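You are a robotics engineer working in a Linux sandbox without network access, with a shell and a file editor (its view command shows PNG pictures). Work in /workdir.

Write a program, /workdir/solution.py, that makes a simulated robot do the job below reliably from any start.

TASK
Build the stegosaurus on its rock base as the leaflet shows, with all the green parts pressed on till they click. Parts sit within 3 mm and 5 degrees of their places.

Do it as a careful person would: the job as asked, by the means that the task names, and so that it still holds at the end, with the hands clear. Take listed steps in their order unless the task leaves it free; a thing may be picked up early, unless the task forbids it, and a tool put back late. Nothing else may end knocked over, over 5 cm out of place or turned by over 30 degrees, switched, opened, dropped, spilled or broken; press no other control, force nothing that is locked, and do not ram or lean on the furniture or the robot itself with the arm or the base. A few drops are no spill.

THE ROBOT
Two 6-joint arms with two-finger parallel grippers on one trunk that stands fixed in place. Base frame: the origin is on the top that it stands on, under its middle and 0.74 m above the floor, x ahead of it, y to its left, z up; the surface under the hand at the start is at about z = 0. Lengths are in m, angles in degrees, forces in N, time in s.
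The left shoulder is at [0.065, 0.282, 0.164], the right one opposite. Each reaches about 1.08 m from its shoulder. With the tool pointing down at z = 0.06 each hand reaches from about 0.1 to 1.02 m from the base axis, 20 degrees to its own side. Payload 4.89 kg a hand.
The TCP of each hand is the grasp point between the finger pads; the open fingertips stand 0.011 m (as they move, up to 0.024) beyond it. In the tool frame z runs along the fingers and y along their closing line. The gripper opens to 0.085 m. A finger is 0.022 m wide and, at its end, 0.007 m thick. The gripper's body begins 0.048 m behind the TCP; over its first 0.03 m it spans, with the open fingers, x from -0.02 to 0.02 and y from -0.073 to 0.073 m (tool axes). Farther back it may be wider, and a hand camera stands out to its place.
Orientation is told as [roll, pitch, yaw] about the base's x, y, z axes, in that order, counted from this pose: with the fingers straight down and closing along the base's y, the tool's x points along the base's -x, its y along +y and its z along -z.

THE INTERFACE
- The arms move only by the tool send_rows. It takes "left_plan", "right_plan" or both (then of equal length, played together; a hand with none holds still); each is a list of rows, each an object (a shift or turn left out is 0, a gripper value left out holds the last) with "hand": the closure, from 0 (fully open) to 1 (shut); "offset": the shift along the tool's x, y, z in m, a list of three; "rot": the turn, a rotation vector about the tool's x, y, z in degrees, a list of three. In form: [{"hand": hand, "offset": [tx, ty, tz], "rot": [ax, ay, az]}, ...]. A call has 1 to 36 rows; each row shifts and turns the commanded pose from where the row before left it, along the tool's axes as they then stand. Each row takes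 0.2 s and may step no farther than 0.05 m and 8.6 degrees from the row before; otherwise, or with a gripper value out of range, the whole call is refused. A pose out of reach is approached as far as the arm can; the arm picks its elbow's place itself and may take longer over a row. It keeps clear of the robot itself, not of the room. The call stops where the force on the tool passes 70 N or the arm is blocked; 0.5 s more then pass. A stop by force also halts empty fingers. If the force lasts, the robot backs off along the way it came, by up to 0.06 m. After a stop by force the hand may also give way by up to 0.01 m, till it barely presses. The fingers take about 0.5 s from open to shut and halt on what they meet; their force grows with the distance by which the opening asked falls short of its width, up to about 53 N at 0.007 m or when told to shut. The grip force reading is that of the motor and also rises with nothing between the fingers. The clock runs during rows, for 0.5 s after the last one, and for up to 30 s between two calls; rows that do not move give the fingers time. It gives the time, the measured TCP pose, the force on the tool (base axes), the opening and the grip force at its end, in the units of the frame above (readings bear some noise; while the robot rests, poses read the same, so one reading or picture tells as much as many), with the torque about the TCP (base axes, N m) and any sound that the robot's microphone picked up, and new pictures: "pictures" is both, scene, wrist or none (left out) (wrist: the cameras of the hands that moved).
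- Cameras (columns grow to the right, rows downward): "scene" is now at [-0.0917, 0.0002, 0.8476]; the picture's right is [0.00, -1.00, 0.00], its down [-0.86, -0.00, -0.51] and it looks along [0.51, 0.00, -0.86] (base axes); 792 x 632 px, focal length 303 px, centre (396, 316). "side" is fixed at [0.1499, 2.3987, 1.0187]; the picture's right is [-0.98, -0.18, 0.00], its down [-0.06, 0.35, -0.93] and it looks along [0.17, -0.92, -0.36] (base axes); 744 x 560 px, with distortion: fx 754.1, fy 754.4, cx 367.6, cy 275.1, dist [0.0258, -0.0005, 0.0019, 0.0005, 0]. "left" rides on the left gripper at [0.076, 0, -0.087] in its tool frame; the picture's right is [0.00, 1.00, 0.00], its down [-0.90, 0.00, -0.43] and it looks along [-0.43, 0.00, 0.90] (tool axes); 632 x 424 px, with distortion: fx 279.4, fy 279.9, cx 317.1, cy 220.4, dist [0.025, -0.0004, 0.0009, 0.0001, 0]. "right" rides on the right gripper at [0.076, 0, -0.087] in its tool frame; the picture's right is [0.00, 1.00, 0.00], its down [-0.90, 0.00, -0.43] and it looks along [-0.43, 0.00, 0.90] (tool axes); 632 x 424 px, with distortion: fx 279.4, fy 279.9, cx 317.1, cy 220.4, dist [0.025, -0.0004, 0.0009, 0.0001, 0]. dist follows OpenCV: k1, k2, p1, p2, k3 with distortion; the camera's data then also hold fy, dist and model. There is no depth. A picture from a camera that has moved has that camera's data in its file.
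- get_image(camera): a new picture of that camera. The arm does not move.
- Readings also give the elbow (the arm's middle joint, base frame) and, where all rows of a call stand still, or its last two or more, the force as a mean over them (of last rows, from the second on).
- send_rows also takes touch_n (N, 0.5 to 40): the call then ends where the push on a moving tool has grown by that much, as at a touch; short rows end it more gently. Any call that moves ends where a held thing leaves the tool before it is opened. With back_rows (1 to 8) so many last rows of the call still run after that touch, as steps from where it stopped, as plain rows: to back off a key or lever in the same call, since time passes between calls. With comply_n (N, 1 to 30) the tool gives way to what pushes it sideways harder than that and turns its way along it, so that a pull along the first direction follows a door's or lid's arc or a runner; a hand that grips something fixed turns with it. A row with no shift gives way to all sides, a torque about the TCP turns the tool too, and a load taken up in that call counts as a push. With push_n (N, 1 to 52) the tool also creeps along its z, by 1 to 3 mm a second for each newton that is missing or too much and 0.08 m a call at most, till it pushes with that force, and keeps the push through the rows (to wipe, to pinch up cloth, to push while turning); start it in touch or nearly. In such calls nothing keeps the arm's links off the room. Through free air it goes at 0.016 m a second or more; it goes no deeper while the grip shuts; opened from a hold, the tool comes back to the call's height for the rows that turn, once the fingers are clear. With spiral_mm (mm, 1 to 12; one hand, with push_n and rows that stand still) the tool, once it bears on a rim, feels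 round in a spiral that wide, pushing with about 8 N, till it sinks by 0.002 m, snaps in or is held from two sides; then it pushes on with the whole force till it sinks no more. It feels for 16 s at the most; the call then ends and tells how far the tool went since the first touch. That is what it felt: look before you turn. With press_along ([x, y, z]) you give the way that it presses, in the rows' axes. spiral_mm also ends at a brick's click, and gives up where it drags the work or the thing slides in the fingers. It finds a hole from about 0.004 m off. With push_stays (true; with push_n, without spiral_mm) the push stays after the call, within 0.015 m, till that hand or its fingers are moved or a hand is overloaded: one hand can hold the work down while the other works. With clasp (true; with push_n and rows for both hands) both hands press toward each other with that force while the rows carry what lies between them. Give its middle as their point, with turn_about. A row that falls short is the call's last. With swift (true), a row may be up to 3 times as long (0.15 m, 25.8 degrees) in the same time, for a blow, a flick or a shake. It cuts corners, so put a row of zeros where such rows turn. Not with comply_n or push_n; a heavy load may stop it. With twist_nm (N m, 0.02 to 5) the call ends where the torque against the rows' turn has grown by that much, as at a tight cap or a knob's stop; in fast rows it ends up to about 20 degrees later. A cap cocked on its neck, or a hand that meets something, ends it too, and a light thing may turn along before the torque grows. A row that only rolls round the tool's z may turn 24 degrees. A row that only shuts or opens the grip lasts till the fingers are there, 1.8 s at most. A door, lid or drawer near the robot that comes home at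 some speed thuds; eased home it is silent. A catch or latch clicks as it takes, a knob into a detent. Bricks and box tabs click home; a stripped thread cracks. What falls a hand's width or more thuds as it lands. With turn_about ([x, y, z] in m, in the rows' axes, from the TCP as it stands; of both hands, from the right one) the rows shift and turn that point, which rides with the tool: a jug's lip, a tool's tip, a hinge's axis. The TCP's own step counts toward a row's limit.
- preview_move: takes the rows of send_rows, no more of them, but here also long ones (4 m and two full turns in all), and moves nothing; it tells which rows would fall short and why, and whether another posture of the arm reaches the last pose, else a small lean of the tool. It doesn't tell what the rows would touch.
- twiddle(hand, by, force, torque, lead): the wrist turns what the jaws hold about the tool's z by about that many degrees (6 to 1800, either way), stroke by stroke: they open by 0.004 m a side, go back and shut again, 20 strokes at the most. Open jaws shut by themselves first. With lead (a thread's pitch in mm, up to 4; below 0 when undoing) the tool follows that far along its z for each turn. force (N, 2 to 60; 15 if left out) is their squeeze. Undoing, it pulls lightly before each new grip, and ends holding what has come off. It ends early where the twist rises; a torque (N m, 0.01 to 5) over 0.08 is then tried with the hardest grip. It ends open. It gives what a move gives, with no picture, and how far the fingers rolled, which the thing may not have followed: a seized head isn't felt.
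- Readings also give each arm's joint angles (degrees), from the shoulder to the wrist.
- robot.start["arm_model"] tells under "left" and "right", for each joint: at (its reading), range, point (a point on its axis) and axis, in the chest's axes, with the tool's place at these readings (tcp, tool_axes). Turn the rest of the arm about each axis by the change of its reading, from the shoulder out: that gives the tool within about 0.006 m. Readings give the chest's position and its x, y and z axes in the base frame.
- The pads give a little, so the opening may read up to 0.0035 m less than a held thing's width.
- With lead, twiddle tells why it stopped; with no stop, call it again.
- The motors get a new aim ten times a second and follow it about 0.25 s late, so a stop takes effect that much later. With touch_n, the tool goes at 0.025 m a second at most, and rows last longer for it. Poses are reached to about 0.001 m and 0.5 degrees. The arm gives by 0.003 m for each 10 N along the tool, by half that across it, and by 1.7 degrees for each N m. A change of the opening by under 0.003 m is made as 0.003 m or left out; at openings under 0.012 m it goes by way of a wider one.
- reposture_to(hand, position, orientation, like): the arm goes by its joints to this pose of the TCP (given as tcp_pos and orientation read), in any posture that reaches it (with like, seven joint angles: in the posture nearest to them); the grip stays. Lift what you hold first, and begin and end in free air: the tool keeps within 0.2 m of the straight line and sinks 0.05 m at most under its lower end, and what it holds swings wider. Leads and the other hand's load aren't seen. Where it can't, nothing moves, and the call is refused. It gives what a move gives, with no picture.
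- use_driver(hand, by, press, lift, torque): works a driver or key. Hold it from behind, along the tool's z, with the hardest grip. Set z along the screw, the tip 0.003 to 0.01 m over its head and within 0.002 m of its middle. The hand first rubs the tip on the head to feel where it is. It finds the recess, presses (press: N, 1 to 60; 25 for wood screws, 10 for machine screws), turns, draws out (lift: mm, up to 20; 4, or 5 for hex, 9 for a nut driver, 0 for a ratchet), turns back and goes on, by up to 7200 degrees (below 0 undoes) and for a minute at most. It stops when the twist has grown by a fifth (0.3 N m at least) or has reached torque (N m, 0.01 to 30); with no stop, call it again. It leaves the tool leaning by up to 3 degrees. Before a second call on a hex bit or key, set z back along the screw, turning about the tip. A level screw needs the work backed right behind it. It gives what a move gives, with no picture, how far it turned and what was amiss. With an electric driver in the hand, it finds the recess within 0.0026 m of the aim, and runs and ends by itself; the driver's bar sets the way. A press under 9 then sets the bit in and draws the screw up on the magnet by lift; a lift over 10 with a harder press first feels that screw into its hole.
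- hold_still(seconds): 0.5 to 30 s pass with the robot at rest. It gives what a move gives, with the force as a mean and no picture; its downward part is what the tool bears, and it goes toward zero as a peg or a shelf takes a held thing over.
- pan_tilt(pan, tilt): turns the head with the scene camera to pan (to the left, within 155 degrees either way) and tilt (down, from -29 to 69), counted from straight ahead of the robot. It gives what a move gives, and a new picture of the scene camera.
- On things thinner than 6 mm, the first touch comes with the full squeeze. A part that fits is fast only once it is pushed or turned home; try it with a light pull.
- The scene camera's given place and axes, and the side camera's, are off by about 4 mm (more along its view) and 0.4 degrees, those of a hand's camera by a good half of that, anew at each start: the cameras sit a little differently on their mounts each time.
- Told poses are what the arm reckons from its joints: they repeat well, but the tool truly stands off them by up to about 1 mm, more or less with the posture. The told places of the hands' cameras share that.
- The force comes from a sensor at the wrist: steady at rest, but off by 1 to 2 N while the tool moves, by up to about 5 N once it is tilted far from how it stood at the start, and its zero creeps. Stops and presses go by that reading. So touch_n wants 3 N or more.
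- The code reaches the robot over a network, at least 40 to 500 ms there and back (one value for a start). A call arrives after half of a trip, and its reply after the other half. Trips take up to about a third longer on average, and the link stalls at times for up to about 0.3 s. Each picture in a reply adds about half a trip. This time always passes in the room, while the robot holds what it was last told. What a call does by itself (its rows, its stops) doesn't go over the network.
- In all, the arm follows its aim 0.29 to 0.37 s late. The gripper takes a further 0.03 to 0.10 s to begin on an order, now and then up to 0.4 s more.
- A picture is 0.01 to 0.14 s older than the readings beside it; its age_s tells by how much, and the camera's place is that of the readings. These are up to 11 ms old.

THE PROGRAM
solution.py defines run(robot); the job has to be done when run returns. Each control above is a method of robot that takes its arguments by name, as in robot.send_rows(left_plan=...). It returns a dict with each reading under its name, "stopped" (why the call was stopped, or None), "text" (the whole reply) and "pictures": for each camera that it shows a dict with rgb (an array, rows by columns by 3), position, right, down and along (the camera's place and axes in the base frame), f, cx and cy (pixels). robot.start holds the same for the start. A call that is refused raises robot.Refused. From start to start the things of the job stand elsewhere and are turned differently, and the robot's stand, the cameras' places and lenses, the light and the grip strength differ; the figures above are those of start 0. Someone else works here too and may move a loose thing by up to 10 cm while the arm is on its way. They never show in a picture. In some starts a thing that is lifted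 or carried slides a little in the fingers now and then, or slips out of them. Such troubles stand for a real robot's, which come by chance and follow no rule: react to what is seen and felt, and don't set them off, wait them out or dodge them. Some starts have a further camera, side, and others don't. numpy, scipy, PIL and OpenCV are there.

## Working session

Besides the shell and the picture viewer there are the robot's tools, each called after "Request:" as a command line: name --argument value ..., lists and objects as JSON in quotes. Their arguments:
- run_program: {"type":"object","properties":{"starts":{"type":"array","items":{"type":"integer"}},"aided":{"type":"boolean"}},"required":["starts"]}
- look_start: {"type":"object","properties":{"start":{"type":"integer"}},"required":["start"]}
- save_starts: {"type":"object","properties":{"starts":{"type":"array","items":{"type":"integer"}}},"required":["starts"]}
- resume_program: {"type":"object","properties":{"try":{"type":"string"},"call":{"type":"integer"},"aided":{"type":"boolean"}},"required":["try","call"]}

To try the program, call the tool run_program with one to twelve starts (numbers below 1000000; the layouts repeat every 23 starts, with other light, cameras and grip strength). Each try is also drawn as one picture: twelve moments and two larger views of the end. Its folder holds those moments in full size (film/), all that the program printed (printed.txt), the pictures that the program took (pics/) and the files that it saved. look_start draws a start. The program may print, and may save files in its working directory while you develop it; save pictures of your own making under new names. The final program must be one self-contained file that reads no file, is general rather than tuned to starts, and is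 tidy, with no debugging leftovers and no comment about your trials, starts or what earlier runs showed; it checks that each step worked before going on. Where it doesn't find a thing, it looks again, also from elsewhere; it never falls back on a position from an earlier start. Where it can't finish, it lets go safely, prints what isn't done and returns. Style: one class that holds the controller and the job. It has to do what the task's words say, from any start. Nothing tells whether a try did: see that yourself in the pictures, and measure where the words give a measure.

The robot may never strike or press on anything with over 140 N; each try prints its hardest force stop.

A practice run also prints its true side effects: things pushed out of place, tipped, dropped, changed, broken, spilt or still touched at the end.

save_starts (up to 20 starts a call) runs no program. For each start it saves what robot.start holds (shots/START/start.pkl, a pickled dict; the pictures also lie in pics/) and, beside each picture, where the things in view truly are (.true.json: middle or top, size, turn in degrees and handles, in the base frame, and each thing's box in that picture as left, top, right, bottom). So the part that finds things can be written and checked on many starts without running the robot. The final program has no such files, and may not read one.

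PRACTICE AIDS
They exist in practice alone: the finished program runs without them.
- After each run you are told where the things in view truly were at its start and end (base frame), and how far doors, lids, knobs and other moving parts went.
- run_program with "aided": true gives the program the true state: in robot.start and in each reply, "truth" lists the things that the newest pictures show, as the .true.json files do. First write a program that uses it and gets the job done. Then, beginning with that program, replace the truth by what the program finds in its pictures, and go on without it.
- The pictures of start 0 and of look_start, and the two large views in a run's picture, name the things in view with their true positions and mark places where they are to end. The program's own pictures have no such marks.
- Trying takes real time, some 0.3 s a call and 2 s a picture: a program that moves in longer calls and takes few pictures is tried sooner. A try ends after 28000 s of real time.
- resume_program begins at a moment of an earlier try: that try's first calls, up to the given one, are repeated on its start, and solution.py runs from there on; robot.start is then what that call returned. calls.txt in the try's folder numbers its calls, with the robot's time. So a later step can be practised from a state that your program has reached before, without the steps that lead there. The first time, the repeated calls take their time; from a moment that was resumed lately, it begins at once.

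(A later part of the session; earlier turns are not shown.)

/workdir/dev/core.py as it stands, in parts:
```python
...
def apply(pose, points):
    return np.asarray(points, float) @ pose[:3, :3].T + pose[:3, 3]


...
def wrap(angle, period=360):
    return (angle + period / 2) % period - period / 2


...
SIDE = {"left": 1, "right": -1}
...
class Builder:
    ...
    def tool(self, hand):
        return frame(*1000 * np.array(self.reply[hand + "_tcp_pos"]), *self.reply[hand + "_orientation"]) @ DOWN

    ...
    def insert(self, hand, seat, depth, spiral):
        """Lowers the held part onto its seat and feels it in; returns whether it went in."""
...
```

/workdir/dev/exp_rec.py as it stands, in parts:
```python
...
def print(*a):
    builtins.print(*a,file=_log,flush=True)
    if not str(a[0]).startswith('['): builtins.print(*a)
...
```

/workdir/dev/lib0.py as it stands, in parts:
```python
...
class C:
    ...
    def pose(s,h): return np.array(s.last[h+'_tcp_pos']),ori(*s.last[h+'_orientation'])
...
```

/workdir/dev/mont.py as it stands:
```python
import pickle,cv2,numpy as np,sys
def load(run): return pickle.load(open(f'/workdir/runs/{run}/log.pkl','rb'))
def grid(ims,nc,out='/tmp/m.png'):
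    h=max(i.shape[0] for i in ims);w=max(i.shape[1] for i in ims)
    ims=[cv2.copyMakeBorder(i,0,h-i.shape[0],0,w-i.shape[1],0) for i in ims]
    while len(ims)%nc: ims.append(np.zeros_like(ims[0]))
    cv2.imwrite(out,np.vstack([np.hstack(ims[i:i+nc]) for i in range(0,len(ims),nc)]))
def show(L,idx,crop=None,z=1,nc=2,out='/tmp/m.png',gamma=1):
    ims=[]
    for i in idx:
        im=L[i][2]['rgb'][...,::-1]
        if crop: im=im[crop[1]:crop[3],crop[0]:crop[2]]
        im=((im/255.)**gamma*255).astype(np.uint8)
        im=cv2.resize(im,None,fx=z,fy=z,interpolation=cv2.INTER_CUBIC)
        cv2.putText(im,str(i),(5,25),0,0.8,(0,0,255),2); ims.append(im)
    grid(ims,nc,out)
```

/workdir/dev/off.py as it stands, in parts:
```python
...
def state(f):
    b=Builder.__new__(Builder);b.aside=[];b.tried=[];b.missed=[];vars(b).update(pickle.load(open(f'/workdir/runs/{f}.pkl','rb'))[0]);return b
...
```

```bash
cd /workdir; sed -n 900,1400p dev/core.py
```

```text
            matches = []
            for view, carrier in zip(views, carriers):
                view.camera = view.told @ self.mount_error[hand]
                pose = carrier @ thing.pose
                index, outline = visible_edges(view, thing.kind, pose, self.blockers(view, thing, pose))
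                if len(index):
                    points = model.points[index]
                    at = pixels(view, apply(pose, points))
                    along = unit(pixels(view, apply(pose, points + 0.1 * model.along[index])) - at)
                    worth = np.where(outline, 1.0, 0.3)
                    matches.append((view, carrier, points, worth, *find_edges(view, at, along, radius)))
            if not matches:
                return 0.0
            for _ in range(3):
                matrix = trust
                pull = trust @ np.r_[unframe(inv(prior[0]) @ thing.pose),
                                     unframe(inv(prior[1]) @ self.mount_error[hand])]
                found = expected = 0.0
                for view, carrier, points, worth, edges, normals, weights in matches:
                    to_camera = inv(view.told @ self.mount_error[hand]) @ carrier @ thing.pose
                    local = apply(to_camera, points)
                    miss = ((project(view, local) - edges) * normals).sum(1)
                    slope = view.focal * normals / local[:, 2:]
                    slope = np.c_[slope, -(slope * local[:, :2]).sum(1) / local[:, 2]]
                    own = slope @ to_camera[:3, :3]
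                    jacobian = np.c_[own, np.radians(np.cross(points, own)),
                                     -slope, -np.radians(np.cross(local, slope))]
                    weight = worth * weights / (1 + (miss / (0.2 * radius)) ** 2) / 0.6 ** 2
                    matrix = matrix + jacobian.T @ (jacobian * weight[:, None])
                    pull = pull + jacobian.T @ (weight * miss)
                    found += (worth * np.exp(-(miss / 0.8) ** 2) * (weights > 0.15)).sum()
                    expected += worth.sum()
                change = -np.linalg.solve(matrix, pull)
                thing.pose = thing.pose @ frame(*change[:6])
                if calibrate:
                    self.mount_error[hand] = self.mount_error[hand] @ frame(*change[6:])
        return found / max(expected, 10)

    def agreement(self, thing, view):
        """The share of a thing's edges that a view shows at about its pose."""
        pose = thing.pose
        share = self.fit(thing, [view], (0.3, 0.3, 0.3, 0.2, 0.2, 0.3), (2,))
        thing.pose = pose
        return share

    def fit_best(self, thing, views, spread, guesses, radii=(8, 4, 2), enough=1.0):
        """As fit, from each of some first guesses in turn until one is good enough."""
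        results = []
        for thing.pose in guesses:
            results.append((self.fit(thing, views, spread, radii), thing.pose))
            if results[-1][0] > enough:
                break
        share, thing.pose = max(results, key=lambda result: result[0])
        return share

    def search(self, thing, views, spread):
        """As fit, for a thing that may stand some way off."""
        guesses = [thing.pose @ frame(x, y) for x, y in product((0, 5, -5), repeat=2)]
        return self.fit_best(thing, views, spread, guesses, enough=0.66)

    def fit_either_way(self, thing, views, spread):
        """As fit, for a thing that looks much the same from both ends."""
        turned = thing.pose @ frame(2 * KIT[thing.kind].middle[0], yaw=180)
        return self.fit_best(thing, views, spread, (thing.pose, turned), (5, 3, 2))

    def fit_in_slot(self, part, views):
        """As fit, for a part that stands in a slot, where it may be wedged askew."""
        share, straight = self.fit(part, views, ON_MODEL, (3, 2)), part.pose
        if share < 0.8:
            guesses = [straight @ frame(pitch=pitch) for pitch in (12, -12)]
            gain = self.fit_best(part, views, ANYHOW, guesses, (5, 3, 2)) - share
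            if gain < (0.1 if part.pose[2, 2] < 0.994 else 0.2):
                part.pose = straight

    def fit_leg(self, leg, views):
        """As fit, for a leg whose kind and turn are not known yet."""
        x, y = leg.pose[:2, 3]
        results = []
        for leg.kind in ("thin leg", "thick leg"):
            for yaw in range(0, 180, 20):
                leg.pose = frame(x, y, yaw=yaw)
                results.append((self.fit(leg, views, (2, 2, 0.3, 0.2, 0.2, 8), (4, 2)), leg.kind, leg.pose))
        share, leg.kind, leg.pose = max(results, key=lambda result: result[0])
        return share

    def take_stock(self, view):
        """Notes the loose parts that a view shows standing on the table."""
        eye = view.camera[:3, 3]
        for kind, pose, _ in standing_parts(view):
            part = Record(kind=kind, pose=pose)
            if any(in_line(thing, eye, middle(part)) for thing in (self.leaflet, *self.built.values())):
                continue
            known = [thing for thing in self.loose if norm(middle(thing) - middle(part)) < 22]
            part.range = norm(middle(part) - eye)
            if any(thing.range < part.range and norm(middle(thing) - middle(part)) < 6 for thing in known):
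                continue
            for thing in known:
                self.forget(thing)
            part.share = self.fit_leg(part, [view]) if "leg" in kind else self.fit_either_way(part, [view], ON_TABLE)
            self.loose += [part] if part.share > 0.35 else known

    def take_rack_stock(self, view):
        """Notes which parts stand in the rack's slots."""
        self.loose = [thing for thing in self.loose if from_table(thing.kind)]
        masks = {kind: colour_mask(view, KIT[kind].colour) for kind in HAND if not from_table(kind)}
        found = []
        for place in RACK_SLOTS:
            parts = [Record(kind=kind, pose=self.rack.pose @ place, share=0, range=0) for kind in masks]
            for part in parts:
                drawn = silhouette(view, KIT[part.kind].solids, part.pose)
                if part.kind == "spike" or masks[part.kind][drawn].sum() > 0.4 * drawn.sum():
                    part.share = self.fit(part, [view], (0.5, 0.5, 0.3, 1, 1, 1), (3, 2))
            found.append(max(parts, key=lambda part: part.share))
        self.loose += [part for part in found if part.share > SEEN]

    def locate(self, thing, views):
        """Finds the base or the rack afresh, in the first of the views that shows it."""
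        xs, ys = (np.arange(*limits, 5) for limits in AREAS[thing.kind])
        before = thing.pose
        for view in views:
            thing.pose = find_outline([view], thing.kind, xs, ys, range(0, KIT[thing.kind].period, 4))
            if thing.kind == "base":
                self.follow(thing)
            found = self.fit_either_way(thing, [view], ROUGH) > SEEN or self.search(thing, [view], ROUGH) > SEEN
            thing.pose = on_table(thing.pose) if found else before
            if thing.kind == "base":
                self.follow(thing)
            if found:
                return
        raise RuntimeError(f"the {thing.kind} is not to be seen")

    def follow(self, part):
        """Moves all that is built along with one part whose pose has been measured."""
        x, y, _, _, _, yaw = unframe(upright(part.pose) @ inv(part.place))
        for other in self.built.values():
            if other is not part:
                other.pose = frame(x, y, yaw=yaw) @ other.place

    def measure_model(self, name, views):
        """Fits a part of the model to the views; returns whether it was found about where it was."""
        part = self.built[name]
        before = part.pose
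        if self.search(part, views, ON_MODEL) < SEEN:
            part.pose = before
            return False
        self.follow(part)
        return True

    def find_model(self, hand):
        self.locate(self.built["base"], self.surveys(hand))

    # ------------------------------------------------------------ getting ready

    def find_leaflet(self):
        """Measures where the leaflet stands; returns each hand's view over the table."""
        self.move("left", pictures="scene")
        scene = self.view_of("scene")
        self.leaflet.pose = find_outline(
            [scene], "leaflet", np.arange(180, 420, 5), np.arange(-240, 241, 8), range(66, 116, 2))
        views = {hand: next(self.surveys(hand)) for hand in SIDE}
        x, y, _, _, _, yaw = unframe(self.leaflet.pose)
        self.leaflet.pose = find_outline([scene, *views.values()], "leaflet", x + np.arange(-12, 13, 2),
                                         y + np.arange(-90, 91, 3), yaw + np.arange(-3, 3.1, 0.5))
        return views

    def prepare(self):
        views = self.find_leaflet()
        self.leaflet.home = self.leaflet.pose
        self.rack = Record(kind="rack", pose=np.eye(4))
        self.built["base"] = Record(kind="base", pose=np.eye(4), place=np.eye(4))
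        self.locate(self.rack, chain([views["left"]], self.surveys("left", 1)))
        self.locate(self.built["base"], chain([views["right"]], self.surveys("right", 1)))
        for view in chain(views.values(), islice(self.surveys("right", 1), 1)):
            self.take_stock(view)
        self.make_room()
        for hand in ("right", "left"):
            self.park(OTHER[hand])
            self.calibrate(hand)

    def calibrate(self, hand):
        """Finds how the hand's camera truly sits, from views all round the base."""
        base = self.built["base"]
        for _ in range(3):
            x, y = base.pose[:2, 3]
            views, places = [], []
            for z, pitch, yaw in ((110, 0, 100), (75, -12, 35), (75, 12, -30), (75, -12, -90), (75, 0, -145)):
                goal = frame(x, y, z, pitch=pitch, yaw=SIDE[hand] * yaw) @ DOWN
                views.append(self.look(hand, *([goal] if views else self.route(hand, goal))))
                if self.search(base, views[-1:], ROUGH) < 0.4:
                    break
                places.append(base.pose[:3, 3])
            else:
                matrix = np.vstack([np.c_[np.eye(3, 2), -view.told[:3, :3]] for view in views])
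                x, y, *shift = np.linalg.lstsq(matrix, np.concatenate(places), rcond=None)[0]
                base.pose, self.mount_error[hand] = frame(x, y, yaw=unframe(base.pose)[5]), frame(*shift)
                self.fit(base, views, ON_TABLE, (4, 3, 2), calibrate=True)
                if all(self.agreement(base, view) > SEEN for view in views):
                    return
            self.mount_error[hand] = np.eye(4)
            self.find_model(hand)
        raise RuntimeError(f"the {hand} camera could not be calibrated")

    def working_poses(self):
        """(hand, pose) for the places that the job takes the hands to."""
        base = self.built["base"].pose
        spots = [(HAND[part.kind], *middle(part)[:2], 27) for part in self.loose]
        spots += [("left", *(self.rack.pose @ place)[:2, 3], 40) for place in RACK_SLOTS]
        for side in (1, -1):
            spots += [("right", *apply(base, (x, side * 40, z))) for x, z in ((45, 55), (-45, 55), (-144, 100))]
            spots += [("left", *apply(base, (x, side * 46, z))) for x, z in ((0, 45), (-111, 120), (175, 110))]
        holding = base @ PLACES["head"] @ head_grip(35) @ frame(z=-55)
        return [(hand, frame(x, y, z) @ DOWN) for hand, x, y, z in spots] + [("right", holding)]

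    def better_place(self):
        """Where to slide the leaflet's stand if it is in the way of an arm, else None."""
        spheres = np.vstack([arm_spheres(self.start, hand, pose) for hand, pose in self.working_poses()])
        here = self.leaflet.pose
        gap = leaflet_gap(here, spheres)
        if gap > 10:
            return None
        points = apply(inv(here), np.vstack([apply(thing.pose, KIT[thing.kind].points) for thing in self.things()]))
        options = []
        for along, back in product(range(-160, 161, 10), (0, 15, -15, 30, -30)):
            swept = faces([np.vstack([block(0, 90, 420, 180, -1, 60) + end for end in (0, (along, back, 0))])])
            room = min(leaflet_gap(here @ frame(along, back), spheres), 2 * outside(swept, points))
            options.append((min(room, 24) - 0.03 * np.hypot(along, back) - 0.05 * abs(back), room, along, back))
        _, room, along, back = max(options)
        return here @ frame(along, back) if room > gap + 8 else None

    def make_room(self):
        for _ in range(3):
            goal = self.better_place()
            if goal is None:
                return
            self.slide_leaflet(goal)

    def slide_leaflet(self, goal):
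        """Takes the leaflet by its top edge and slides it, with its stand, to a pose."""
        hand = "left" if (self.leaflet.pose + goal)[1, 3] < 0 else "right"
        side = SIDE[hand]
        for each in SIDE:
            self.park(each, slid_to=goal)
        for lean, along in product((30, 15, 45, 0), (110, 60, 150, 190)):
            grip = BOARD @ frame(side * along, 1.5, 300, pitch=side * lean) @ frame(yaw=90 - 90 * side) @ DOWN
            first, last = self.leaflet.pose @ grip, goal @ grip
            before, after = frame(z=70) @ first, frame(z=70) @ last
            ahead = frame(420 - before[0, 3], z=30) @ before
            if self.reaches(hand, ahead, before, first, last, after):
                break
        else:
            raise RuntimeError("the leaflet is out of reach")
        self.move(hand, ahead, before, opening=60)
        if not self.move(hand, first, stride=10, touch_n=5):
            self.grip(hand, 0)
            self.move(hand, last, stride=6)
            self.leaflet.pose = goal
            self.grip(hand, 60)
        after = frame(z=70) @ self.tool(hand)
        self.move(hand, after, frame(420 - after[0, 3], z=30) @ after)
        self.park(hand)
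        self.find_leaflet()

    # ------------------------------------------------------------ taking a part

    def find_on_table(self, hand, kind):
        """A standing part of a kind, and a view of it from close by."""
        last_seen = [thing for thing in self.loose if thing.kind == kind]
        for overview in chain([None], self.surveys(hand)):
            if overview:
                self.take_stock(overview)
            for _ in range(4):
                guesses = [thing for thing in self.loose if thing.kind == kind
                           or "leg" in kind and "leg" in thing.kind and thing.range > 300]
                if not guesses:
                    break
                guess = min(guesses, key=lambda thing: (thing.kind != kind, -thing.share))
                x, y, _ = middle(guess)
                yaw = (90 if KIT[kind].period == 180 else unframe(guess.pose)[5]) - KIT[kind].grip.turn
                view = self.look(hand, *self.route(hand, frame(max(x, 300), y, 120, yaw=yaw) @ DOWN), opening=STROKE)
                self.forget(guess)
                self.take_stock(view)
                for part in self.loose:
                    if part.kind == kind and part.share > SEEN and norm(middle(part) - middle(guess)) < 22:
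                        return part, view
        self.stray = Record(kind=kind, pose=(last_seen + [self.built["base"]])[0].pose)
        raise RuntimeError(f"no standing {kind} is to be seen")

    def view_rack(self, hand, shift):
        """Takes stock of the rack from above a place along it; returns the view."""
        for _ in range(3):
            self.rack.pose = on_table(self.rack.pose)
            x, y, _, _, _, yaw = unframe(self.rack.pose @ frame(shift))
            goal = frame(x, y, 130, yaw=wrap(yaw - 90, 180)) @ DOWN
            view = self.look(hand, *self.route(hand, goal), opening=STROKE)
            if self.search(self.rack, [view], ON_TABLE) > 0.45:
                self.take_rack_stock(view)
                return view
            self.locate(self.rack, self.surveys(hand))
        raise RuntimeError("the rack is not to be seen")

    def find_in_rack(self, hand, kind):
        """A part of a kind in the rack, and a view of it."""
        for shift in (0, 40, -40):
            view = self.view_rack(hand, shift)
            parts = [part for part in self.loose if part.kind == kind]
            if parts:
                return max(parts, key=lambda part: part.share), view
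        self.stray = Record(kind=kind, pose=self.rack.pose)
        raise RuntimeError(f"no {kind} is to be seen in the rack")

    def line_up(self, part):
        """Of the two poses of a part that is alike at both ends, chooses the one that faces as the base does."""
        if KIT[part.kind].period == 180 and (inv(part.pose) @ self.built["base"].pose)[0, 0] < 0:
            part.pose = part.pose @ frame(yaw=180)

    def grasp(self, part, lean):
        """The tool's pose for taking a standing part."""
        grip = KIT[part.kind].grip
        x, y, z = apply(part.pose, (grip.x, 0, grip.tip + 11 * np.sin(np.radians(abs(lean)))))
        return frame(x, y, z, pitch=lean, yaw=unframe(part.pose)[5] - grip.turn) @ frame(z=reach(grip.width)) @ DOWN

    def choose_grasp(self, hand, part):
        """The lean and opening with which the hand gets at a standing part best, or None."""
        options = []
        for lean, margin in product((0, 15, -15, 30, -30), (14, 9)):
            opening = KIT[part.kind].grip.width + margin
            gap = self.clearance(self.grasp(part, lean), opening, part)
            if gap > -3:
                options.append((min(gap, 1.2) - 0.03 * abs(lean) + 0.02 * margin, lean, opening))
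        for _, lean, opening in sorted(options, reverse=True):
            grasp = self.grasp(part, lean)
            if (count_near(grasp, self.missed, 8) < 2
                    and self.reaches(hand, over(part) @ grasp, frame(-3, z=-3) @ grasp, frame(z=70) @ grasp)):
                return lean, opening
        return None

    def take(self, hand, kind):
        """Picks up a part of a kind: the stray one, if there is one."""
        laid_out = from_table(kind)
        if self.stray:
            part, view = self.stray, self.stray.view
        else:
            part, view = (self.find_on_table if laid_out else self.find_in_rack)(hand, kind)
            if laid_out and self.room(hand, self.grasp(part, 0)) < 5 and self.better_place() is not None:
                raise RuntimeError("the leaflet is in the way")
        self.line_up(part)
        choice = self.choose_grasp(hand, part)
        if choice is None:
            self.make_stray(part)
            raise RuntimeError(f"the {kind} cannot be taken as it stands")
        lean, opening = choice
        goal = over(part) @ self.grasp(part, lean)
        close = self.look(hand, *([goal] if laid_out and not self.stray else self.route(hand, goal)), opening=opening)
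        if laid_out:
            self.fit(part, [view, close], ON_TABLE, (3, 2))
        elif self.stray:
            self.fit(part, [view, close], ON_MODEL, (3, 2))
        else:
            self.fit_in_slot(part, [view, close])
        grasp = self.grasp(part, lean)
        if self.agreement(part, close) < 0.4:
            self.forget(part)
            self.missed.append(grasp)
            raise RuntimeError(f"the {kind} is no longer where it was")
        self.move(hand, over(part) @ grasp)
        self.pick_up(hand, part, grasp, KIT[kind].grip.width)

    def close_on(self, hand, kind, grasp, width):
        """Feels forward to a grasp and shuts the fingers on a part."""
        start, opening = self.tool(hand), self.opening(hand)
        if not self.move(hand, grasp, stride=10, touch_n=6) or norm((self.tool(hand) - grasp)[:3, 3]) < 3:
            self.grip(hand, 0)
            if -4 < self.opening(hand) - width < 3:
                return
            self.grip(hand, opening)
        self.missed.append(grasp)
        self.move(hand, start, stride=10)
        raise RuntimeError(f"the fingers did not get hold of the {kind}")

    def pick_up(self, hand, part, grasp, width):
        self.close_on(hand, part.kind, grasp, width)
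        self.forget(part)
        pose, part.pose, part.width = part.pose, inv(self.tool(hand)) @ part.pose, self.opening(hand)
        self.held[hand], self.stray = part, None
        if not from_table(part.kind) and 0.85 < pose[2, 2] < 0.999:  # its tab may be wedged in a slot
            self.move(hand, upright(pose) @ inv(part.pose), stride=3)
        self.move(hand, frame(z=15) @ self.tool(hand), stride=6)

    # ------------------------------------------------------------ a part that went astray

    def unknown_blobs(self, view, kind):
        """The patches of a kind's colour that no known thing accounts for."""
        model, eye = KIT[kind], view.camera[:3, 3]
        known = silhouette(view, gripper(self.opening(view.hand))[:-1], view.tool)
        known[-40:] = True  # the gripper's body
        for thing in self.things():
            other = KIT[thing.kind]
            if other.colour == model.colour and apply(inv(view.camera) @ thing.pose, other.corners)[:, 2].min() > 20:
                known |= silhouette(view, other.solids, thing.pose)
        mask = colour_mask(view, model.colour) & (1 - cv2.dilate(known.astype(np.uint8), np.ones((7, 7), np.uint8)))
        for operation, size in ((cv2.MORPH_OPEN, 3), (cv2.MORPH_CLOSE, 9)):
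            mask = cv2.morphologyEx(mask, operation, np.ones((size, size), np.uint8))
        for contour in cv2.findContours(mask, cv2.RETR_EXTERNAL, cv2.CHAIN_APPROX_SIMPLE)[0]:
            centre, radius = cv2.minEnclosingCircle(contour)
            spot = point_at(view, np.array(centre), 10)
            ranges = [range_to(thing, eye, spot) - 5 for thing in (self.leaflet, *self.built.values())]
            spot = eye + min(norm(spot - eye), *ranges) * unit(spot - eye)
            scale = apply(inv(view.camera), spot)[2] / view.focal[0]
            if (0.25 < radius * scale / model.radius < 2.5 and cv2.contourArea(contour) * scale ** 2 > 25
                    and 200 < spot[0] < 700 and abs(spot[1]) < 650
                    and (np.isinf(ranges[0]) or spot[2] < 10 + 0.4 * model.radius)):
                size = radius * scale / norm(spot - eye)
                yield Record(view=view, spot=spot, size=size, contour=contour[:, 0].astype(float))

    def hand_for(self, spot, hand):
        """The hand that works best at a spot: the given one, if its arm has room there."""
        tool = frame(max(spot[0], 380), spot[1], 30) @ DOWN
        return max(hand, OTHER[hand], key=lambda each: min(self.room(each, tool), 15, 215 + SIDE[each] * spot[1]))

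    def overviews(self, first):
        """Views over the table from both hands in turn."""
        surveys = {hand: self.surveys(hand) for hand in (first, OTHER[first])}
        for _, hand in product(LOOKOUTS, surveys):
            self.park(OTHER[hand], wide=True)
            yield from islice(surveys[hand], 1)

    def views_round(self, hand, spot):
        """Three views of a spot from all round, from as low as the hand and the arm can go; or none."""
        self.park(OTHER[hand], wide=True)
        x, y = np.clip(spot[:2], (310, -480), (650, 480))
        for z in range(100, 301, 40):
            goals = [frame(x, y, z, yaw=SIDE[hand] * yaw) @ DOWN for yaw in range(90, -131, -55)]
            # The stray part may lie on top of the model.
            if all(self.clearance(goal, STROKE) > 12 and way_down(frame(z=-35) @ goal, STROKE, self.built.values()) > 0
                   for goal in goals) and self.can_go(hand, *goals):
                return [self.look(hand, *self.route(hand, goal), opening=STROKE) for goal in goals[::2]]
        return []

    def refresh(self, views):
        """Follows the model, the rack and the standing parts where the views show that they have moved."""
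        near = norm((self.built["base"].pose - views[0].tool)[:2, 3]) < 140
        if not self.measure_model("base", views) and near:
            self.find_model(views[0].hand)
        before, self.rack.pose = self.rack.pose, on_table(self.rack.pose)
        if self.search(self.rack, views, ON_TABLE) < 0.45:
            self.rack.pose = before
        for part in self.loose:
            if not from_table(part.kind):
                part.pose = self.rack.pose @ inv(before) @ part.pose

    def is_possible(self, part):
        """Whether a part is no known one, rests on something and, but for its tab or socket, is inside nothing."""
        model = KIT[part.kind]
        if any(KIT[thing.kind].colour == model.colour and norm(middle(thing) - middle(part)) < 4.5
               for thing in self.things()):
            return False
        lowest = apply(part.pose, model.corners)[:, 2].min()
        if lowest < -3.5 or lowest > 4 and self.is_clear(model, part.pose, 4):
            return False
        body = apply(part.pose, model.points[model.points[:, 2] > 10.5])
        return all(outside(KIT[thing.kind].planes, apply(inv(thing.pose), body)) > -3
                   for thing in (self.rack, *self.built.values()))

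    def fit_to_blobs(self, views, blobs, guesses):
        """(share of edges found, pose) for the way of lying of the stray part that suits some blobs best."""
        part, model = self.stray, KIT[self.stray.kind]
        if blobs:
            planes = np.vstack([tangent_planes(blob) for blob in blobs])
            guesses = guesses + poses_between(model.corners, planes)
            if not from_table(part.kind):
                guesses += poses_between(model.corners[model.corners[:, 2] > 8], planes)
            guesses += [frame(*meeting_point(blobs)[0], yaw=yaw) @ frame(*-model.middle - (0, 0, 8))
                        for yaw in range(0, model.period, 30)]
        best = Record(merit=0.0, share=0.0, pose=part.pose)

        def improve(poses, spread, bonus=0.0):
            for part.pose in poses:
                share = self.fit(part, views, spread, (6, 4, 2) if model.radius < 40 else (12, 8, 4, 2))
                cover = np.mean([covered(part, blob) for blob in blobs] or 0)
                merit = share + bonus + 0.5 * cover
                if merit > best.merit and (cover > 0.4 or share > 0.7) and self.is_possible(part):
                    best.merit, best.share, best.pose = merit, share, part.pose

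        improve(guesses, ANYHOW)
        improve([rested(part.kind, pose) for pose in guesses], RESTING, 0.06)
        flips = [(0, 0, 0, 0, 0, 180), (0, 0, 0, 180, 0, 0), (0, 0, 0, 0, 180, 0)]
        jitters = np.random.default_rng(0).normal(0, 3 * [5] + 3 * [280 / model.radius], (2, 60, 6))
        for change in chain(flips, jitters[0], flips, jitters[1], flips):
            if 0.2 < best.share < 0.75:
                improve([best.pose @ frame(*model.middle) @ frame(*change) @ frame(*-model.middle)], ANYHOW)
        if best.share:
            improve([rested(part.kind, best.pose)], RESTING, 0.06)
        return best.share, best.pose

    def fit_stray(self, views, spot):
        """Finds how the stray part lies near a spot; returns the share of its edges that were found."""
        part = self.stray
        guesses = [part.pose] if norm((middle(part) - spot)[:2]) < 45 else []
        per_view = [list(self.unknown_blobs(view, part.kind)) for view in views]
        results = [(0.0, part.pose)]
        for blobs in groupings(per_view, spot, KIT[part.kind].radius)[:4] or [[]]:
```

```bash
cd /workdir; sed -n 1400,1930p dev/core.py
```

```text
        for blobs in groupings(per_view, spot, KIT[part.kind].radius)[:4] or [[]]:
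            if results[-1][0] < 0.68:
                results.append(self.fit_to_blobs(views, blobs, guesses))
        share, part.pose = max(results, key=lambda result: result[0])
        return share

    def find_stray(self, hand):
        """Looks for the stray part where it was last, then wherever its colour shows."""
        part, last = self.stray, middle(self.stray)
        spots, tried, overviews = [last], [], self.overviews(self.hand_for(last, hand))
        best = Record(share=0.0, pose=part.pose)
        while len(tried) < 12 and best.share < 0.6:
            spots = [spot for spot in spots if all(norm((spot - other)[:2]) > 25 for other in tried)]
            if spots:
                tried.append(min(spots, key=lambda spot: norm((spot - last)[:2])))
                views = self.views_round(self.hand_for(tried[-1], hand), tried[-1])
                if views:
                    self.refresh(views)
                    share = self.fit_stray(views, tried[-1])
                    if share > best.share:
                        best = Record(share=share, pose=part.pose, views=views)
                    part.pose = best.pose
            else:
                views = list(islice(overviews, 1))
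                if not views:
                    break
            spots += [blob.spot for view in views for blob in self.unknown_blobs(view, part.kind)]
        if best.share < SEEN:
            self.stray = None
            raise RuntimeError(f"the stray {part.kind} is not to be seen")
        part.view = max(best.views, key=lambda view: self.agreement(part, view))

    def is_clear(self, model, pose, gap, *more):
        """Whether a shape at a pose keeps a gap to the things around it."""
        near = sorted((norm(middle(thing) - apply(pose, model.middle)) - KIT[thing.kind].radius, index, thing)
                      for index, thing in enumerate([*self.things(), self.leaflet, *more]))
        return all(gap_between(model, pose, KIT[thing.kind], thing.pose) > gap
                   for distance, _, thing in near if distance < model.radius + gap)

    def taking_grips(self, kind, tool, width):
        """The grasps, relative to a part, with which the other hand can take it from a tool that holds it."""
        grasps = [frame(z=rise) @ self.grasp(Record(kind=kind, pose=np.eye(4)), lean) @ frame(yaw=flip)
                  for rise, lean, flip in product((0, 5), (0, 20, -20, 35, -35), (0, 180))]
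        taker, giver = hand_shape(KIT[kind].grip.width + 10), hand_shape(width + 8)
        return [grasp for grasp in grasps
                if grasp[:3, 2] @ tool[:3, 2] > -0.45 and gap_between(taker, grasp, giver, tool) > 3]

    def choose_pinch(self, part, hands):
        """(hand, tool pose, width) of a pinch to stand a part up, else to hand it over, else to move it; or None."""
        if not all(self.is_clear(KIT[part.kind], frame(z=z) @ part.pose, -2) for z in (25, 50, 75)):
            return None
        options = sorted(pinches(part), key=lambda option: -option[0])
        for suits, hand in product((can_stand, lambda *hold: self.taking_grips(part.kind, *hold), None), hands):
            for _, tool, width in options:
                opened, model = tool @ frame(z=reach(width) - reach(width + 8)), hand_shape(width + 8)
                if (apply(opened, model.corners)[:, 2].min() > -0.5 and not count_near(tool, self.tried, 7)
                        and SIDE[hand] * tool[1, 3] > -200
                        and (suits is None or suits(inv(part.pose) @ tool, width))
                        and self.is_clear(model, opened, 0, part) and self.clearance(opened, width + 8) > -1
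                        and self.can_go(hand, tool @ frame(z=-50), tool, frame(z=90) @ tool)):
                    return hand, tool, width
        return None

    def choose_shove(self, part, hands):
        """(hand, first pose, last pose) for pushing a part along with shut fingers, to where there is more room."""
        model, fingers, centre = KIT[part.kind], hand_shape(0), middle(part)
        corners = apply(part.pose, model.corners)
        shifts = np.array([length * frame(yaw=yaw)[:3, 0] for length in (65, 30) for yaw in range(0, 360, 20)])
        stances = [frame(yaw=turn) @ frame(pitch=lean) @ frame(yaw=spin - turn) @ DOWN for lean in (0, 25, 45)
                   for turn in range(0, 360 if lean else 1, 45) for spin in (0, 90, -90, 180)]
        for shift in shifts[np.argsort(-self.floor_room((centre + shifts)[:, :2]))]:
            x, y, _ = centre + shift
            path = [frame(*share * shift) for share in (0.3, 0.7, 1)]
            if not (300 < x < 630 and abs(y) < 460
                    and all(self.is_clear(model, on @ part.pose, -0.3 * model.radius) for on in path)):
                continue
            behind = centre + unit(shift) * (((corners - centre) @ unit(shift)).min() - 16)
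            for stance, hand in product(stances, hands):
                first = frame(*behind[:2]) @ stance @ frame(z=-reach(0))
                first[2, 3] += max(corners[:, 2].min(), 0) + 1.5 - apply(first, fingers.corners)[:, 2].min()
                last = path[-1] @ first
                before, after = first @ frame(z=-60), last @ frame(z=-60)
                if (SIDE[hand] * first[1, 3] > -200 and not count_near(first, self.tried, 7)
                        and self.is_clear(fingers, first, 0.5, part)
                        and all(self.is_clear(fingers, on @ first, 0.5) for on in path)
                        and self.clearance(before, 0) > 2 and self.clearance(after, 0) > 2
                        and self.can_go(hand, before, first, last, after)):
                    return hand, first, last
        self.tried = []
        raise RuntimeError(f"the fingers cannot get at the {part.kind}")

    def shove(self, hand, first, last):
        self.tried.append(first)
        self.move(hand, *self.route(hand, first @ frame(z=-60)), opening=0)
        if not self.move(hand, first, stride=10, touch_n=5):
            self.move(hand, last, stride=5, touch_n=5)
            self.stray.pose = frame(*(self.tool(hand) - first)[:2, 3]) @ self.stray.pose
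        self.move(hand, self.tool(hand) @ frame(z=-60), stride=12)

    def hand_over(self, giver, grasps):
        """Passes the held part to the other hand, the two tools leaning towards each other."""
        taker, part = OTHER[giver], self.held[giver]
        width, hold = KIT[part.kind].grip.width, inv(part.pose)
        spots = [spot for spot in self.free_spots(giver) if abs(spot[1]) < 200][:24:4]
        for z, (x, y), swivel, grasp in product((100, 160, 220), spots, (0, 30, -30), grasps):
            up, left = -unit(hold[:3, 2] + grasp[:3, 2]), SIDE[giver] * unit(grasp[:3, 2] - hold[:3, 2])
            axes = frame(*KIT[part.kind].middle)
            axes[:3, :3] = np.c_[np.cross(left, up), left, up]
            place = frame(x, y, z, yaw=swivel) @ inv(axes)
            goals = {giver: place @ hold, taker: place @ grasp}
            if (all(self.is_clear(WRIST, goal @ frame(z=back), 10) for goal in goals.values() for back in (0, -70))
                    and self.is_clear(KIT[part.kind], place, 10)
                    and all(self.can_go(hand, goal @ frame(z=-70), goal) for hand, goal in goals.items())):
                break
        else:
            raise RuntimeError(f"the hands cannot meet to pass the {part.kind}")
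        self.move(giver, *self.route(giver, goals[giver]))
        offered = Record(kind=part.kind, pose=self.tool(giver) @ part.pose)
        view = self.look(taker, *self.route(taker, offered.pose @ grasp @ frame(z=-70)), opening=width + 10)
        if self.fit(offered, [view], OFFERED) > 0.45:
            part.pose = inv(self.tool(giver)) @ offered.pose
        grasp = self.tool(giver) @ part.pose @ grasp
        self.move(taker, grasp @ frame(z=-50))
        self.close_on(taker, part.kind, grasp, width)
        part.pose, part.width = inv(self.tool(taker)) @ self.tool(giver) @ part.pose, self.opening(taker)
        self.held[giver], self.held[taker] = None, part
        self.grip(giver, self.opening(giver) + 8)
        self.move(giver, self.tool(giver) @ frame(z=-70), stride=12)
        self.park(giver, wide=True)

    def floor_room(self, spots):
        """How far some spots on the table are from its edge and from all that stands or will stand on it."""
        free = np.minimum(80, 0.6 * (650 - spots[:, 0]))
        for thing in [*self.things(), *self.planned(STEPS), self.leaflet]:
            sides = ConvexHull(apply(thing.pose, KIT[thing.kind].corners)[:, :2]).equations
            free = np.minimum(free, (spots @ sides[:, :2].T + sides[:, 2]).max(1))
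        return free

    def free_spots(self, hand):
        """Places on the table, first those that are roomy and handy for a hand's part."""
        spots = np.array(list(product(range(350, 591, 30), range(-420, 421, 30))))
        ends = self.tool(hand)[:2, 3], (450, SIDE[HAND[self.held[hand].kind]] * 150)
        return spots[np.argsort(0.06 * sum(norm(spots - end, axis=1) for end in ends) - self.floor_room(spots))]

    def free_place(self, hand, outward=-200):
        """The tool's pose for putting its part on the table, upright if the grip allows it."""
        part, width = self.held[hand], round(self.opening(hand))
        model, user = KIT[part.kind], HAND[part.kind]
        stance = np.eye(4) if can_stand(inv(part.pose), width) else DOWN @ part.pose
        stance = frame(*-apply(stance, model.middle)[:2], -apply(stance, model.corners)[:, 2].min()) @ stance
        for (x, y), yaw in product(self.free_spots(hand), (90, -90, 0, 180)):
            place = frame(x, y, yaw=yaw) @ stance
            goal = place @ inv(part.pose)
            back = goal @ frame(z=-45)
            if (SIDE[hand] * y > outward and not count_near(goal, self.tried, 40)
                    and self.hand_for((x, y), user) == user and self.room(user, frame(x, y, 30) @ DOWN) > 5
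                    and self.is_clear(model, place, 15) and self.is_clear(hand_shape(width + 10), goal, 10)
                    and self.can_go(hand, frame(z=25) @ goal, frame(z=-12) @ goal, back, frame(z=120) @ back)):
                return goal
        self.tried = []
        raise RuntimeError(f"there is no free spot for the {part.kind}")

    def set_down(self, hand):
        """Puts the held part on a free spot of the table; on another one if it meets something there."""
        for _ in range(3):
            goal = self.free_place(hand)
            self.tried.append(goal)
            self.move(hand, *self.route(hand, frame(z=25) @ goal))
            self.move(hand, frame(z=-12) @ goal, stride=3, touch_n=4)
            if (self.tool(hand) - goal)[2, 3] < 13:
                break
        self.push(hand, 1, 1.4)
        self.lose(hand)
        self.grip(hand, self.opening(hand) + 10)
        self.move(hand, self.tool(hand) @ frame(z=-45), stride=12)

    def ready_to_take(self, hand, part):
        """Whether a part stands upright where the hand has seen it and can take it."""
        if part.pose[2, 2] < 0.998 or part.view.hand != hand:
            return False
        part.pose = upright(part.pose)
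        self.line_up(part)
        grasp = self.grasp(part, 0)
        return (self.is_clear(hand_shape(KIT[part.kind].grip.width + 9), grasp, 0.5)
                and self.choose_grasp(hand, part) is not None)

    def set_right(self, part, hand, tool, width):
        """Pinches a part and sets it down, by way of the other hand if that will make it stand."""
        self.tried.append(tool)
        self.move(hand, *self.route(hand, tool @ frame(z=-50)), opening=width + 8)
        self.pick_up(hand, part, tool, width)
        hold = inv(part.pose)
        grasps = [] if can_stand(hold, width) else self.taking_grips(part.kind, hold, width)
        if grasps:
            self.hand_over(hand, grasps)
        self.set_down(OTHER[hand] if grasps else hand)

    def stand_up(self, hand):
        """Sees to it that the stray part stands upright where the hand can take it."""
        for _ in range(5):
            self.find_stray(hand)
            part = self.stray
            if self.ready_to_take(hand, part):
                return
            hands = part.view.hand, OTHER[part.view.hand]
            for each in hands:
                self.park(each, wide=True)
            pinch = self.choose_pinch(part, hands)
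            if pinch:
                self.set_right(part, *pinch)
            else:
                self.shove(*self.choose_shove(part, hands))
        raise RuntimeError(f"the {self.stray.kind} will not stand")

    # ------------------------------------------------------------ holding the model

    def give_aid(self, hand, aid):
        """Has the hand hold the model as a step needs it, or wait aside."""
        if self.aid[hand] != aid:
            self.withdraw(hand)
        if aid is None:
            self.park(hand)
        elif self.aid[hand] is None:
            self.park(OTHER[hand])
            (self.hold_head if aid == "head" else self.hold_down)(hand, aid)

    def approach_model(self, hand, name, pose, opening):
        """Brings the hand to a pose relative to a part of the model, and measures that part from there."""
        for _ in range(3):
            view = self.look(hand, *self.route(hand, self.built[name].pose @ pose), opening=opening)
            if self.measure_model(name, [view]):
                return upright(self.built[name].pose)
            self.find_model(hand)
        raise RuntimeError(f"the {name} is not to be seen on the model")

    def hold_down(self, hand, force):
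        side = SIDE[hand]
        spot = frame(side * 40, 0, 31, pitch=side * 15) @ frame(z=reach(0) + 4, yaw=90 + 90 * side) @ DOWN
        back = self.approach_model(hand, "back", frame(z=45) @ spot, 0)
        self.aid[hand] = force
        self.move(hand, back @ spot, stride=15)
        self.push(hand, 8, 2)
        if abs((self.tool(hand) - back @ spot)[2, 3] + 5) > 4:
            raise RuntimeError("the fingers missed the model's back")
        self.push(hand, force, 1.6, push_stays=True)

    def hold_head(self, hand, aid):
        neck = self.approach_model(hand, "neck", frame(-73, 0, 70) @ frame(pitch=-20) @ DOWN, 45)
        head = neck @ inv(PLACES["neck"]) @ PLACES["head"]
        for lean in (50, 45, 40, 35, 30):
            flatter = head @ head_grip(lean + 4)
            if self.room(hand, flatter @ frame(z=-55)) > 5 and self.reaches(hand, flatter @ frame(z=-55), flatter):
                break
        grip = head @ head_grip(lean)
        self.aid[hand] = aid
        self.move(hand, grip @ frame(z=-55))
        self.move(hand, grip, stride=10, touch_n=5)
        self.grip(hand, 0)
        if abs(self.opening(hand) - KIT["head"].grip.width) > 4:
            raise RuntimeError("the fingers missed the model's head")

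    def withdraw(self, hand):
        if self.aid[hand] == "head":
            self.grip(hand, 45)
            self.move(hand, self.tool(hand) @ frame(z=-60), stride=15)
        elif self.aid[hand]:
            self.move(hand, frame(z=55) @ self.tool(hand), stride=6)
        self.aid[hand] = None

    # ------------------------------------------------------------ fitting a part

    def measure_load(self, hand, views, doubtful):
        """Finds how the part sits in the fingers, where it may have slid."""
        part = self.held[hand]
        gripped = part.pose
        share, fitted = self.fit(part, views, IN_HAND), part.pose
        # Too little of a thin part shows between the fingers to search widely without cause.
        if share < 0.6 and (doubtful or from_table(part.kind) or self.opening(hand) < part.width - 0.55):
            guesses = [frame(x, 0, z + 15, pitch=pitch) @ frame(z=-15) @ gripped
                       for pitch, x, z in product((0, 12, -12, 24, -24), (0, 6, -6), (0, 6, -4, 12))]
            if self.fit_best(part, views, SLID, guesses, enough=0.75) < max(0.6, share + 0.15):
                part.pose = fitted

    def aim(self, step, doubtful):
        """Measures the held part and its seat from both sides; returns the seat's pose."""
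        hand, part, parent = step.hand, self.held[step.hand], self.built[step.parent]
        for _ in range(3):
            seat = upright(parent.pose @ step.seat)
            spots = [seat @ frame(y=side * 40) @ inv(part.pose) for side in (1, -1)]
            spots.sort(key=lambda spot: norm((spot - self.tool(hand))[:2, 3]))
            lift = frame(z=self.flying_height(hand, *spots) - spots[0][2, 3])
            views = [self.look(hand, *self.route(hand, lift @ spots[0])), self.look(hand, lift @ spots[1])]
            self.measure_load(hand, views, doubtful)
            if self.measure_model(step.parent, views):
                seat = upright(parent.pose @ step.seat)
                self.move(hand, lift @ seat @ inv(part.pose))
                return seat
            if self.aid[OTHER[hand]] is None:
                self.find_model(hand)
        raise RuntimeError(f"the {step.parent} is not to be seen on the model")

    def gap(self, hand, seat):
        """How high the held part stands over its seat."""
        return (self.tool(hand) @ self.held[hand].pose - seat)[2, 3]

    def rock(self, hand):
        """Presses the held part down while rocking it a little about each axis."""
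        rows = [{"rot": (1.3 * sign * axis).tolist()} for axis in np.eye(3)[::-1] for sign in 2 * (1, 0, -1, -1, 0, 1)]
        self.send(hand, rows, push_n=18, press_along=(-self.tool(hand)[2, :3]).tolist(),
                  turn_about=(self.held[hand].pose[:3, 3] / 1000).tolist())

    def work_on(self, hand, seat, touch, spiral):
        """Works a green part down its peg as far as its catch; returns whether it got there."""
        if touch <= NEARLY_HOME:
            if not self.clicked:
                self.push(hand, 26, 2)
            return True
        for attempt in range(4):
            self.rock(hand)
            if self.clicked or self.gap(hand, seat) <= NEARLY_HOME:
                return True
            on_rim = attempt == 0 and self.gap(hand, seat) > touch - 1.5
            if on_rim and not self.push(hand, 8, 0.6, spiral_mm=spiral):
                break
        return self.gap(hand, seat) < touch - 2.5

    def feel_in(self, hand, seat, touch, spiral, depth):
        """Feels a part with no catch into its seat; returns whether it went in."""
        if NEARLY_HOME < touch < depth - NEARLY_HOME:
            self.push(hand, 9, 1.6)
        if self.gap(hand, seat) > NEARLY_HOME and not self.push(hand, 8, 0.6, spiral_mm=spiral):
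            return False
        if self.gap(hand, seat) > 2.5:
            self.push(hand, 9, 1.6)
        return self.gap(hand, seat) < max(depth - 4, touch - depth + 2.5)

    def insert(self, hand, seat, depth, spiral):
        """Lowers the held part onto its seat and feels it in; returns whether it went in."""
        part = self.held[hand]
        self.move(hand, frame(z=depth + 2.5) @ seat @ inv(part.pose), stride=12, still=1, touch_n=5)
        self.push(hand, 6, 0.4 * depth + 0.4)
        touch = self.gap(hand, seat)
        if touch < -4:
            raise RuntimeError(f"the {part.kind} met no seat")
        if KIT[part.kind].colour == "green":
            fitted = self.work_on(hand, seat, touch, spiral)
        else:
            fitted = self.feel_in(hand, seat, touch, spiral, depth)
        if not fitted and touch > depth + 1.5:
            part.pose = frame(z=touch - depth) @ part.pose
        return fitted

    def press_home(self, step, shift):
        """Presses a green part from above with shut fingers until it clicks."""
        hand, part, model = step.hand, self.built[step.name], KIT[step.kind]
        height = model.corners[:, 2].max() + reach(0)
        top = part.pose @ frame(model.grip.x + shift, 0, height, yaw=-model.grip.turn) @ DOWN
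        self.move(hand, *self.route(hand, frame(z=15) @ top))
        self.move(hand, opening=0, still=3)
        self.move(hand, frame(z=8) @ top)
        self.push(hand, 8, 2.4)
        if -4 < (self.tool(hand) - top)[2, 3] < 7:
            for force in (30, 40, 51):
                if not self.clicked:
                    self.push(hand, force, 1.8)
        self.push(hand, 1, 1.6)

    def inspect(self, step, height=3.0):
        """Looks whether a part sits on its seat, or no more than some height over it."""
        hand, part, parent = step.hand, self.built[step.name], self.built[step.parent]
        self.rise(hand, self.flying_height(hand, self.tool(hand), self.tool(hand)) - self.tool(hand)[2, 3])
        above = self.tool(hand)
        for side in (1, -1):
            view = self.look(hand, frame(*parent.pose[:3, 1] * side * 40) @ above)
            if self.measure_model(step.parent, [view]):
                share = self.fit(part, [view], ON_MODEL)
                error = unframe(inv(parent.pose @ step.seat) @ part.pose)
                self.follow(parent)
                if share > 0.4 and norm(error[:3] / (3, 3, height)) < 1 and norm(error[3:]) < 5:
                    return True
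        return False

    def note_built(self, step, part):
        self.built[step.name], part.place = part, PLACES[step.name]
        part.pose = upright(self.built[step.parent].pose @ step.seat)

    def attach(self, step):
        """Puts the held part into its seat and lets go of it."""
        hand, part = step.hand, self.held[step.hand]
        self.clicked = False
        for spiral in (3, 5):
            fitted = self.insert(hand, self.aim(step, spiral > 3), step.depth, spiral)
            self.push(hand, 1, 1.4)
            if fitted:
                self.held[hand] = None
                self.note_built(step, part)
                self.grip(hand, KIT[step.kind].grip.width + 9)
                return
            self.rise(hand, step.depth + 8)
        raise RuntimeError(f"the {step.name} does not go in")

    def secure(self, step):
        """Presses a part home if it has to click, and checks that it sits on its seat."""
        green = KIT[step.kind].colour == "green"
        for shift in (0, 4, -4):
            if green and not self.clicked:
                self.press_home(step, shift)
            seated = self.inspect(step)
            if seated and (self.clicked or not green):
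                return
        if not seated:
            raise RuntimeError(f"the {step.name} is not on its seat")
        self.silent.append(step.name)

    def stayed_in_seat(self, step):
        """Looks whether the stray part is in its seat after all, and if so notes it as built."""
        hand, part, last = step.hand, self.stray, self.stray.pose
        if norm((self.built[step.parent].pose @ step.seat - last)[:3, 3]) > 30:
            return False
        self.note_built(step, part)
        above = self.grasp(part, 0)
        above[2, 3] = self.flying_height(hand, above, above)
        self.move(hand, *self.route(hand, above), opening=KIT[part.kind].grip.width + 9)
        if self.inspect(step, 5.0 if KIT[part.kind].colour == "green" else 3.0):
            self.stray = None
            return True
        self.built.pop(step.name).pose = last
        return False

    # ------------------------------------------------------------ the whole job

    def stand_down(self):
        """Frees both hands and takes them out of the way."""
        for hand in SIDE:
            self.withdraw(hand)
        for hand in sorted(SIDE, key=lambda hand: (bool(self.held[hand]), -SIDE[hand] * self.tool(hand)[1, 3])):
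            self.rise(hand, 20)
            if self.held[hand]:
                self.set_down(hand)
            self.park(hand, wide=True)

    def walled_in(self, part):
        """Whether the model, as it will stand when a part's turn comes, would keep the hand from it."""
        turn = max(index for index, each in enumerate(STEPS) if each.kind == part.kind)
        self.line_up(part)
        return way_down(self.grasp(part, 0), KIT[part.kind].grip.width + 14, self.planned(STEPS[:turn])) < 0.5

    def put_aside(self, hand):
        self.stand_up(hand)
        self.take(hand, self.stray.kind)
        self.set_down(hand)
        self.aside.append(self.stray)
        self.stray = None

    def clear_rack(self, hand):
        """Stands those of the rack's parts on the table that the tail would overhang."""
        if self.stray:
            self.put_aside(hand)
        for shift in {place[0, 3] for place in RACK_SLOTS
                      if self.walled_in(Record(kind="pink plate", pose=self.rack.pose @ place))}:
            self.stand_down()
            self.view_rack(hand, shift)
            for part in [part for part in self.loose if not from_table(part.kind) and self.walled_in(part)]:
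                self.make_stray(part)
                self.put_aside(hand)

    def do(self, step):
        if self.stray and not self.stayed_in_seat(step):
            self.stand_up(step.hand)
            self.take(step.hand, step.kind)
        self.withdraw(step.hand)
        self.give_aid(OTHER[step.hand], step.aid)
        if step.name not in self.built:
            if not self.held[step.hand]:
                self.take(step.hand, step.kind)
            self.attach(step)
        self.secure(step)

    def persist(self, name, action, *arguments):
        """Carries out an action; after trouble, frees the hands and tries again."""
        self.tried, self.missed = [], []
        for attempt in range(12):
            try:
                if attempt or self.stray:
                    self.stand_down()
                    self.make_room()
                return action(*arguments)
            except RuntimeError as trouble:
                print(f"{name}, attempt {attempt + 1}: {trouble}")
                self.stray = self.built.pop(name, self.stray)
        raise RuntimeError(f"no attempt worked for the {name}")

    def tidy(self):
        """Takes the hands clear and sees that the leaflet stands where it stood."""
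        self.stand_down()
        self.find_leaflet()
        for _ in range(3):
            error = unframe(inv(self.leaflet.home) @ self.leaflet.pose)
            if norm(error[:2]) < 20 and abs(error[5]) < 6:
                return
            self.slide_leaflet(self.leaflet.home)

    def build(self):
        self.prepare()
        for each in STEPS:
            if each.kind == "tail":
                self.persist("room for the tail", self.clear_rack, each.hand)
            self.make_stray(next((part for part in self.aside if part.kind == each.kind), None))
            self.persist(each.name, self.do, each)

    def run(self):
        for task in (self.build, self.tidy):
            try:
                task()
            except (RuntimeError, self.robot.Refused) as trouble:
                print(f"Stopped: {trouble}")
        missing = [each.name for each in STEPS if each.name not in self.built]
        for fault, names in (("Not fitted", missing), ("Not heard to click", self.silent)):
            if names:
                print(f"{fault}: {', '.join(names)}")
        if not missing + self.silent:
            print("The stegosaurus is built.")


def run(robot):
    Builder(robot).run()
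```

```bash
cd /workdir; cat > /tmp/t17.py <<'E'
import sys; sys.path.insert(0,'/workdir/dev')
from off import *
import glob
b=state('035_start30/plaque')
for h in SIDE:
    m=b.start['arm_model'][h]
    for k in m: print(h,k,m[k])
D=[]
for run in ('035_start30','035_start19','036_start5'):
    b=state(run+'/plaque')
    for f in glob.glob('/workdir/runs/%s/v*.pkl'%run):
        b.reply=pickle.load(open(f,'rb'))[0]
        for h in SIDE:
            if h+'_joint angles' in b.reply: D.append((b.start['arm_model'],b.start['chest position'],h,b.tool(h),b.reply[h+'_joint angles']))
pickle.dump(D,open('/tmp/D.pkl','wb'))
print(len(D))
E
python3 /tmp/t17.py
```

```text
left at [4.99, 5.12, 0.0, 100.37, 105.5, 89.98, 4.99]
left range [[-170.0, 170.0], [-95.0, 112.0], [0.0, 0.0], [2.0, 164.0], [-66.0, 273.0], [-170.0, 170.0], [-175.0, 175.0]]
left point [[0.06, 0.42, 0.0], [0.048, 0.2825, 0.0], [0.048, 0.2825, 0.0], [0.0972, 0.4097, 0.4233], [0.4735, 0.3769, 0.3186], [0.4625, 0.2504, 0.3186], [0.5621, 0.2416, 0.2187]]
left axis [[0.0, 0.0, -1.0], [0.087, 0.9962, 0.0], [0.0, 0.0, 0.0], [0.087, 0.9962, 0.0], [-0.087, -0.9962, 0.0], [0.9962, -0.087, 0.0002], [-0.0002, 0.0003, 1.0]]
left slides [False, False, False, False, False, False, False]
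left tcp [0.5621, 0.2416, 0.0766]
left tool_axes [[-1.0, 0.0, -0.0002], [0.0, 1.0, -0.0003], [0.0002, -0.0003, -1.0]]
right at [12.21, 2.61, 0.0, 90.56, 93.2, 89.97, 12.19]
right range [[-170.0, 170.0], [-95.0, 112.0], [0.0, 0.0], [2.0, 164.0], [-66.0, 273.0], [-170.0, 170.0], [-175.0, 175.0]]
right point [[0.06, -0.42, 0.0], [0.0308, -0.2851, 0.0], [0.0308, -0.2851, 0.0], [0.0774, -0.4091, 0.4246], [0.46, -0.3263, 0.4029], [0.4331, -0.2022, 0.4029], [0.5309, -0.1809, 0.303]]
right axis [[0.0, 0.0, 1.0], [-0.2115, 0.9774, 0.0], [0.0, 0.0, 0.0], [-0.2115, 0.9774, 0.0], [0.2115, -0.9774, 0.0], [-0.9774, -0.2115, -0.0005], [0.0004, 0.0005, -1.0]]
right slides [False, False, False, False, False, False, False]
right tcp [0.5309, -0.1809, 0.1609]
right tool_axes [[-1.0, -0.0003, -0.0004], [-0.0003, 1.0, 0.0005], [0.0004, 0.0005, -1.0]]
1310
```

```bash
cd /workdir; cat > /tmp/t18.py <<'E'
import sys; sys.path.insert(0,'/workdir/dev')
from off import *
D=pickle.load(open('/tmp/D.pkl','rb'))
def wt(start, hand, pose):
    shoulder = 1000 * np.add(start["arm_model"][hand]["point"][0], start["chest position"])
    x, y, _ = apply(pose, (0, 0, -242)) - shoulder
    pan = np.arctan2(y, x) + SIDE[hand] * np.arcsin(134 / max(np.hypot(x, y), 134))
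    along, across, _ = np.cross((-np.sin(pan), np.cos(pan), 0), pose[:3, 2]) @ pose[:3, :3]
    return np.degrees(np.arctan2(across, along))
E=np.array([(wrap(wt({'arm_model':m,'chest position':c},h,T)-SIDE[h]*j[-1]),T[2,2],j[-1]) for m,c,h,T,j in D])
print(abs(E[:,0]).max(),np.percentile(abs(E[:,0]),[50,90,99]))
E
python3 /tmp/t18.py
```

```text
0.16794511358759223 [0.03 0.08 0.12]
```

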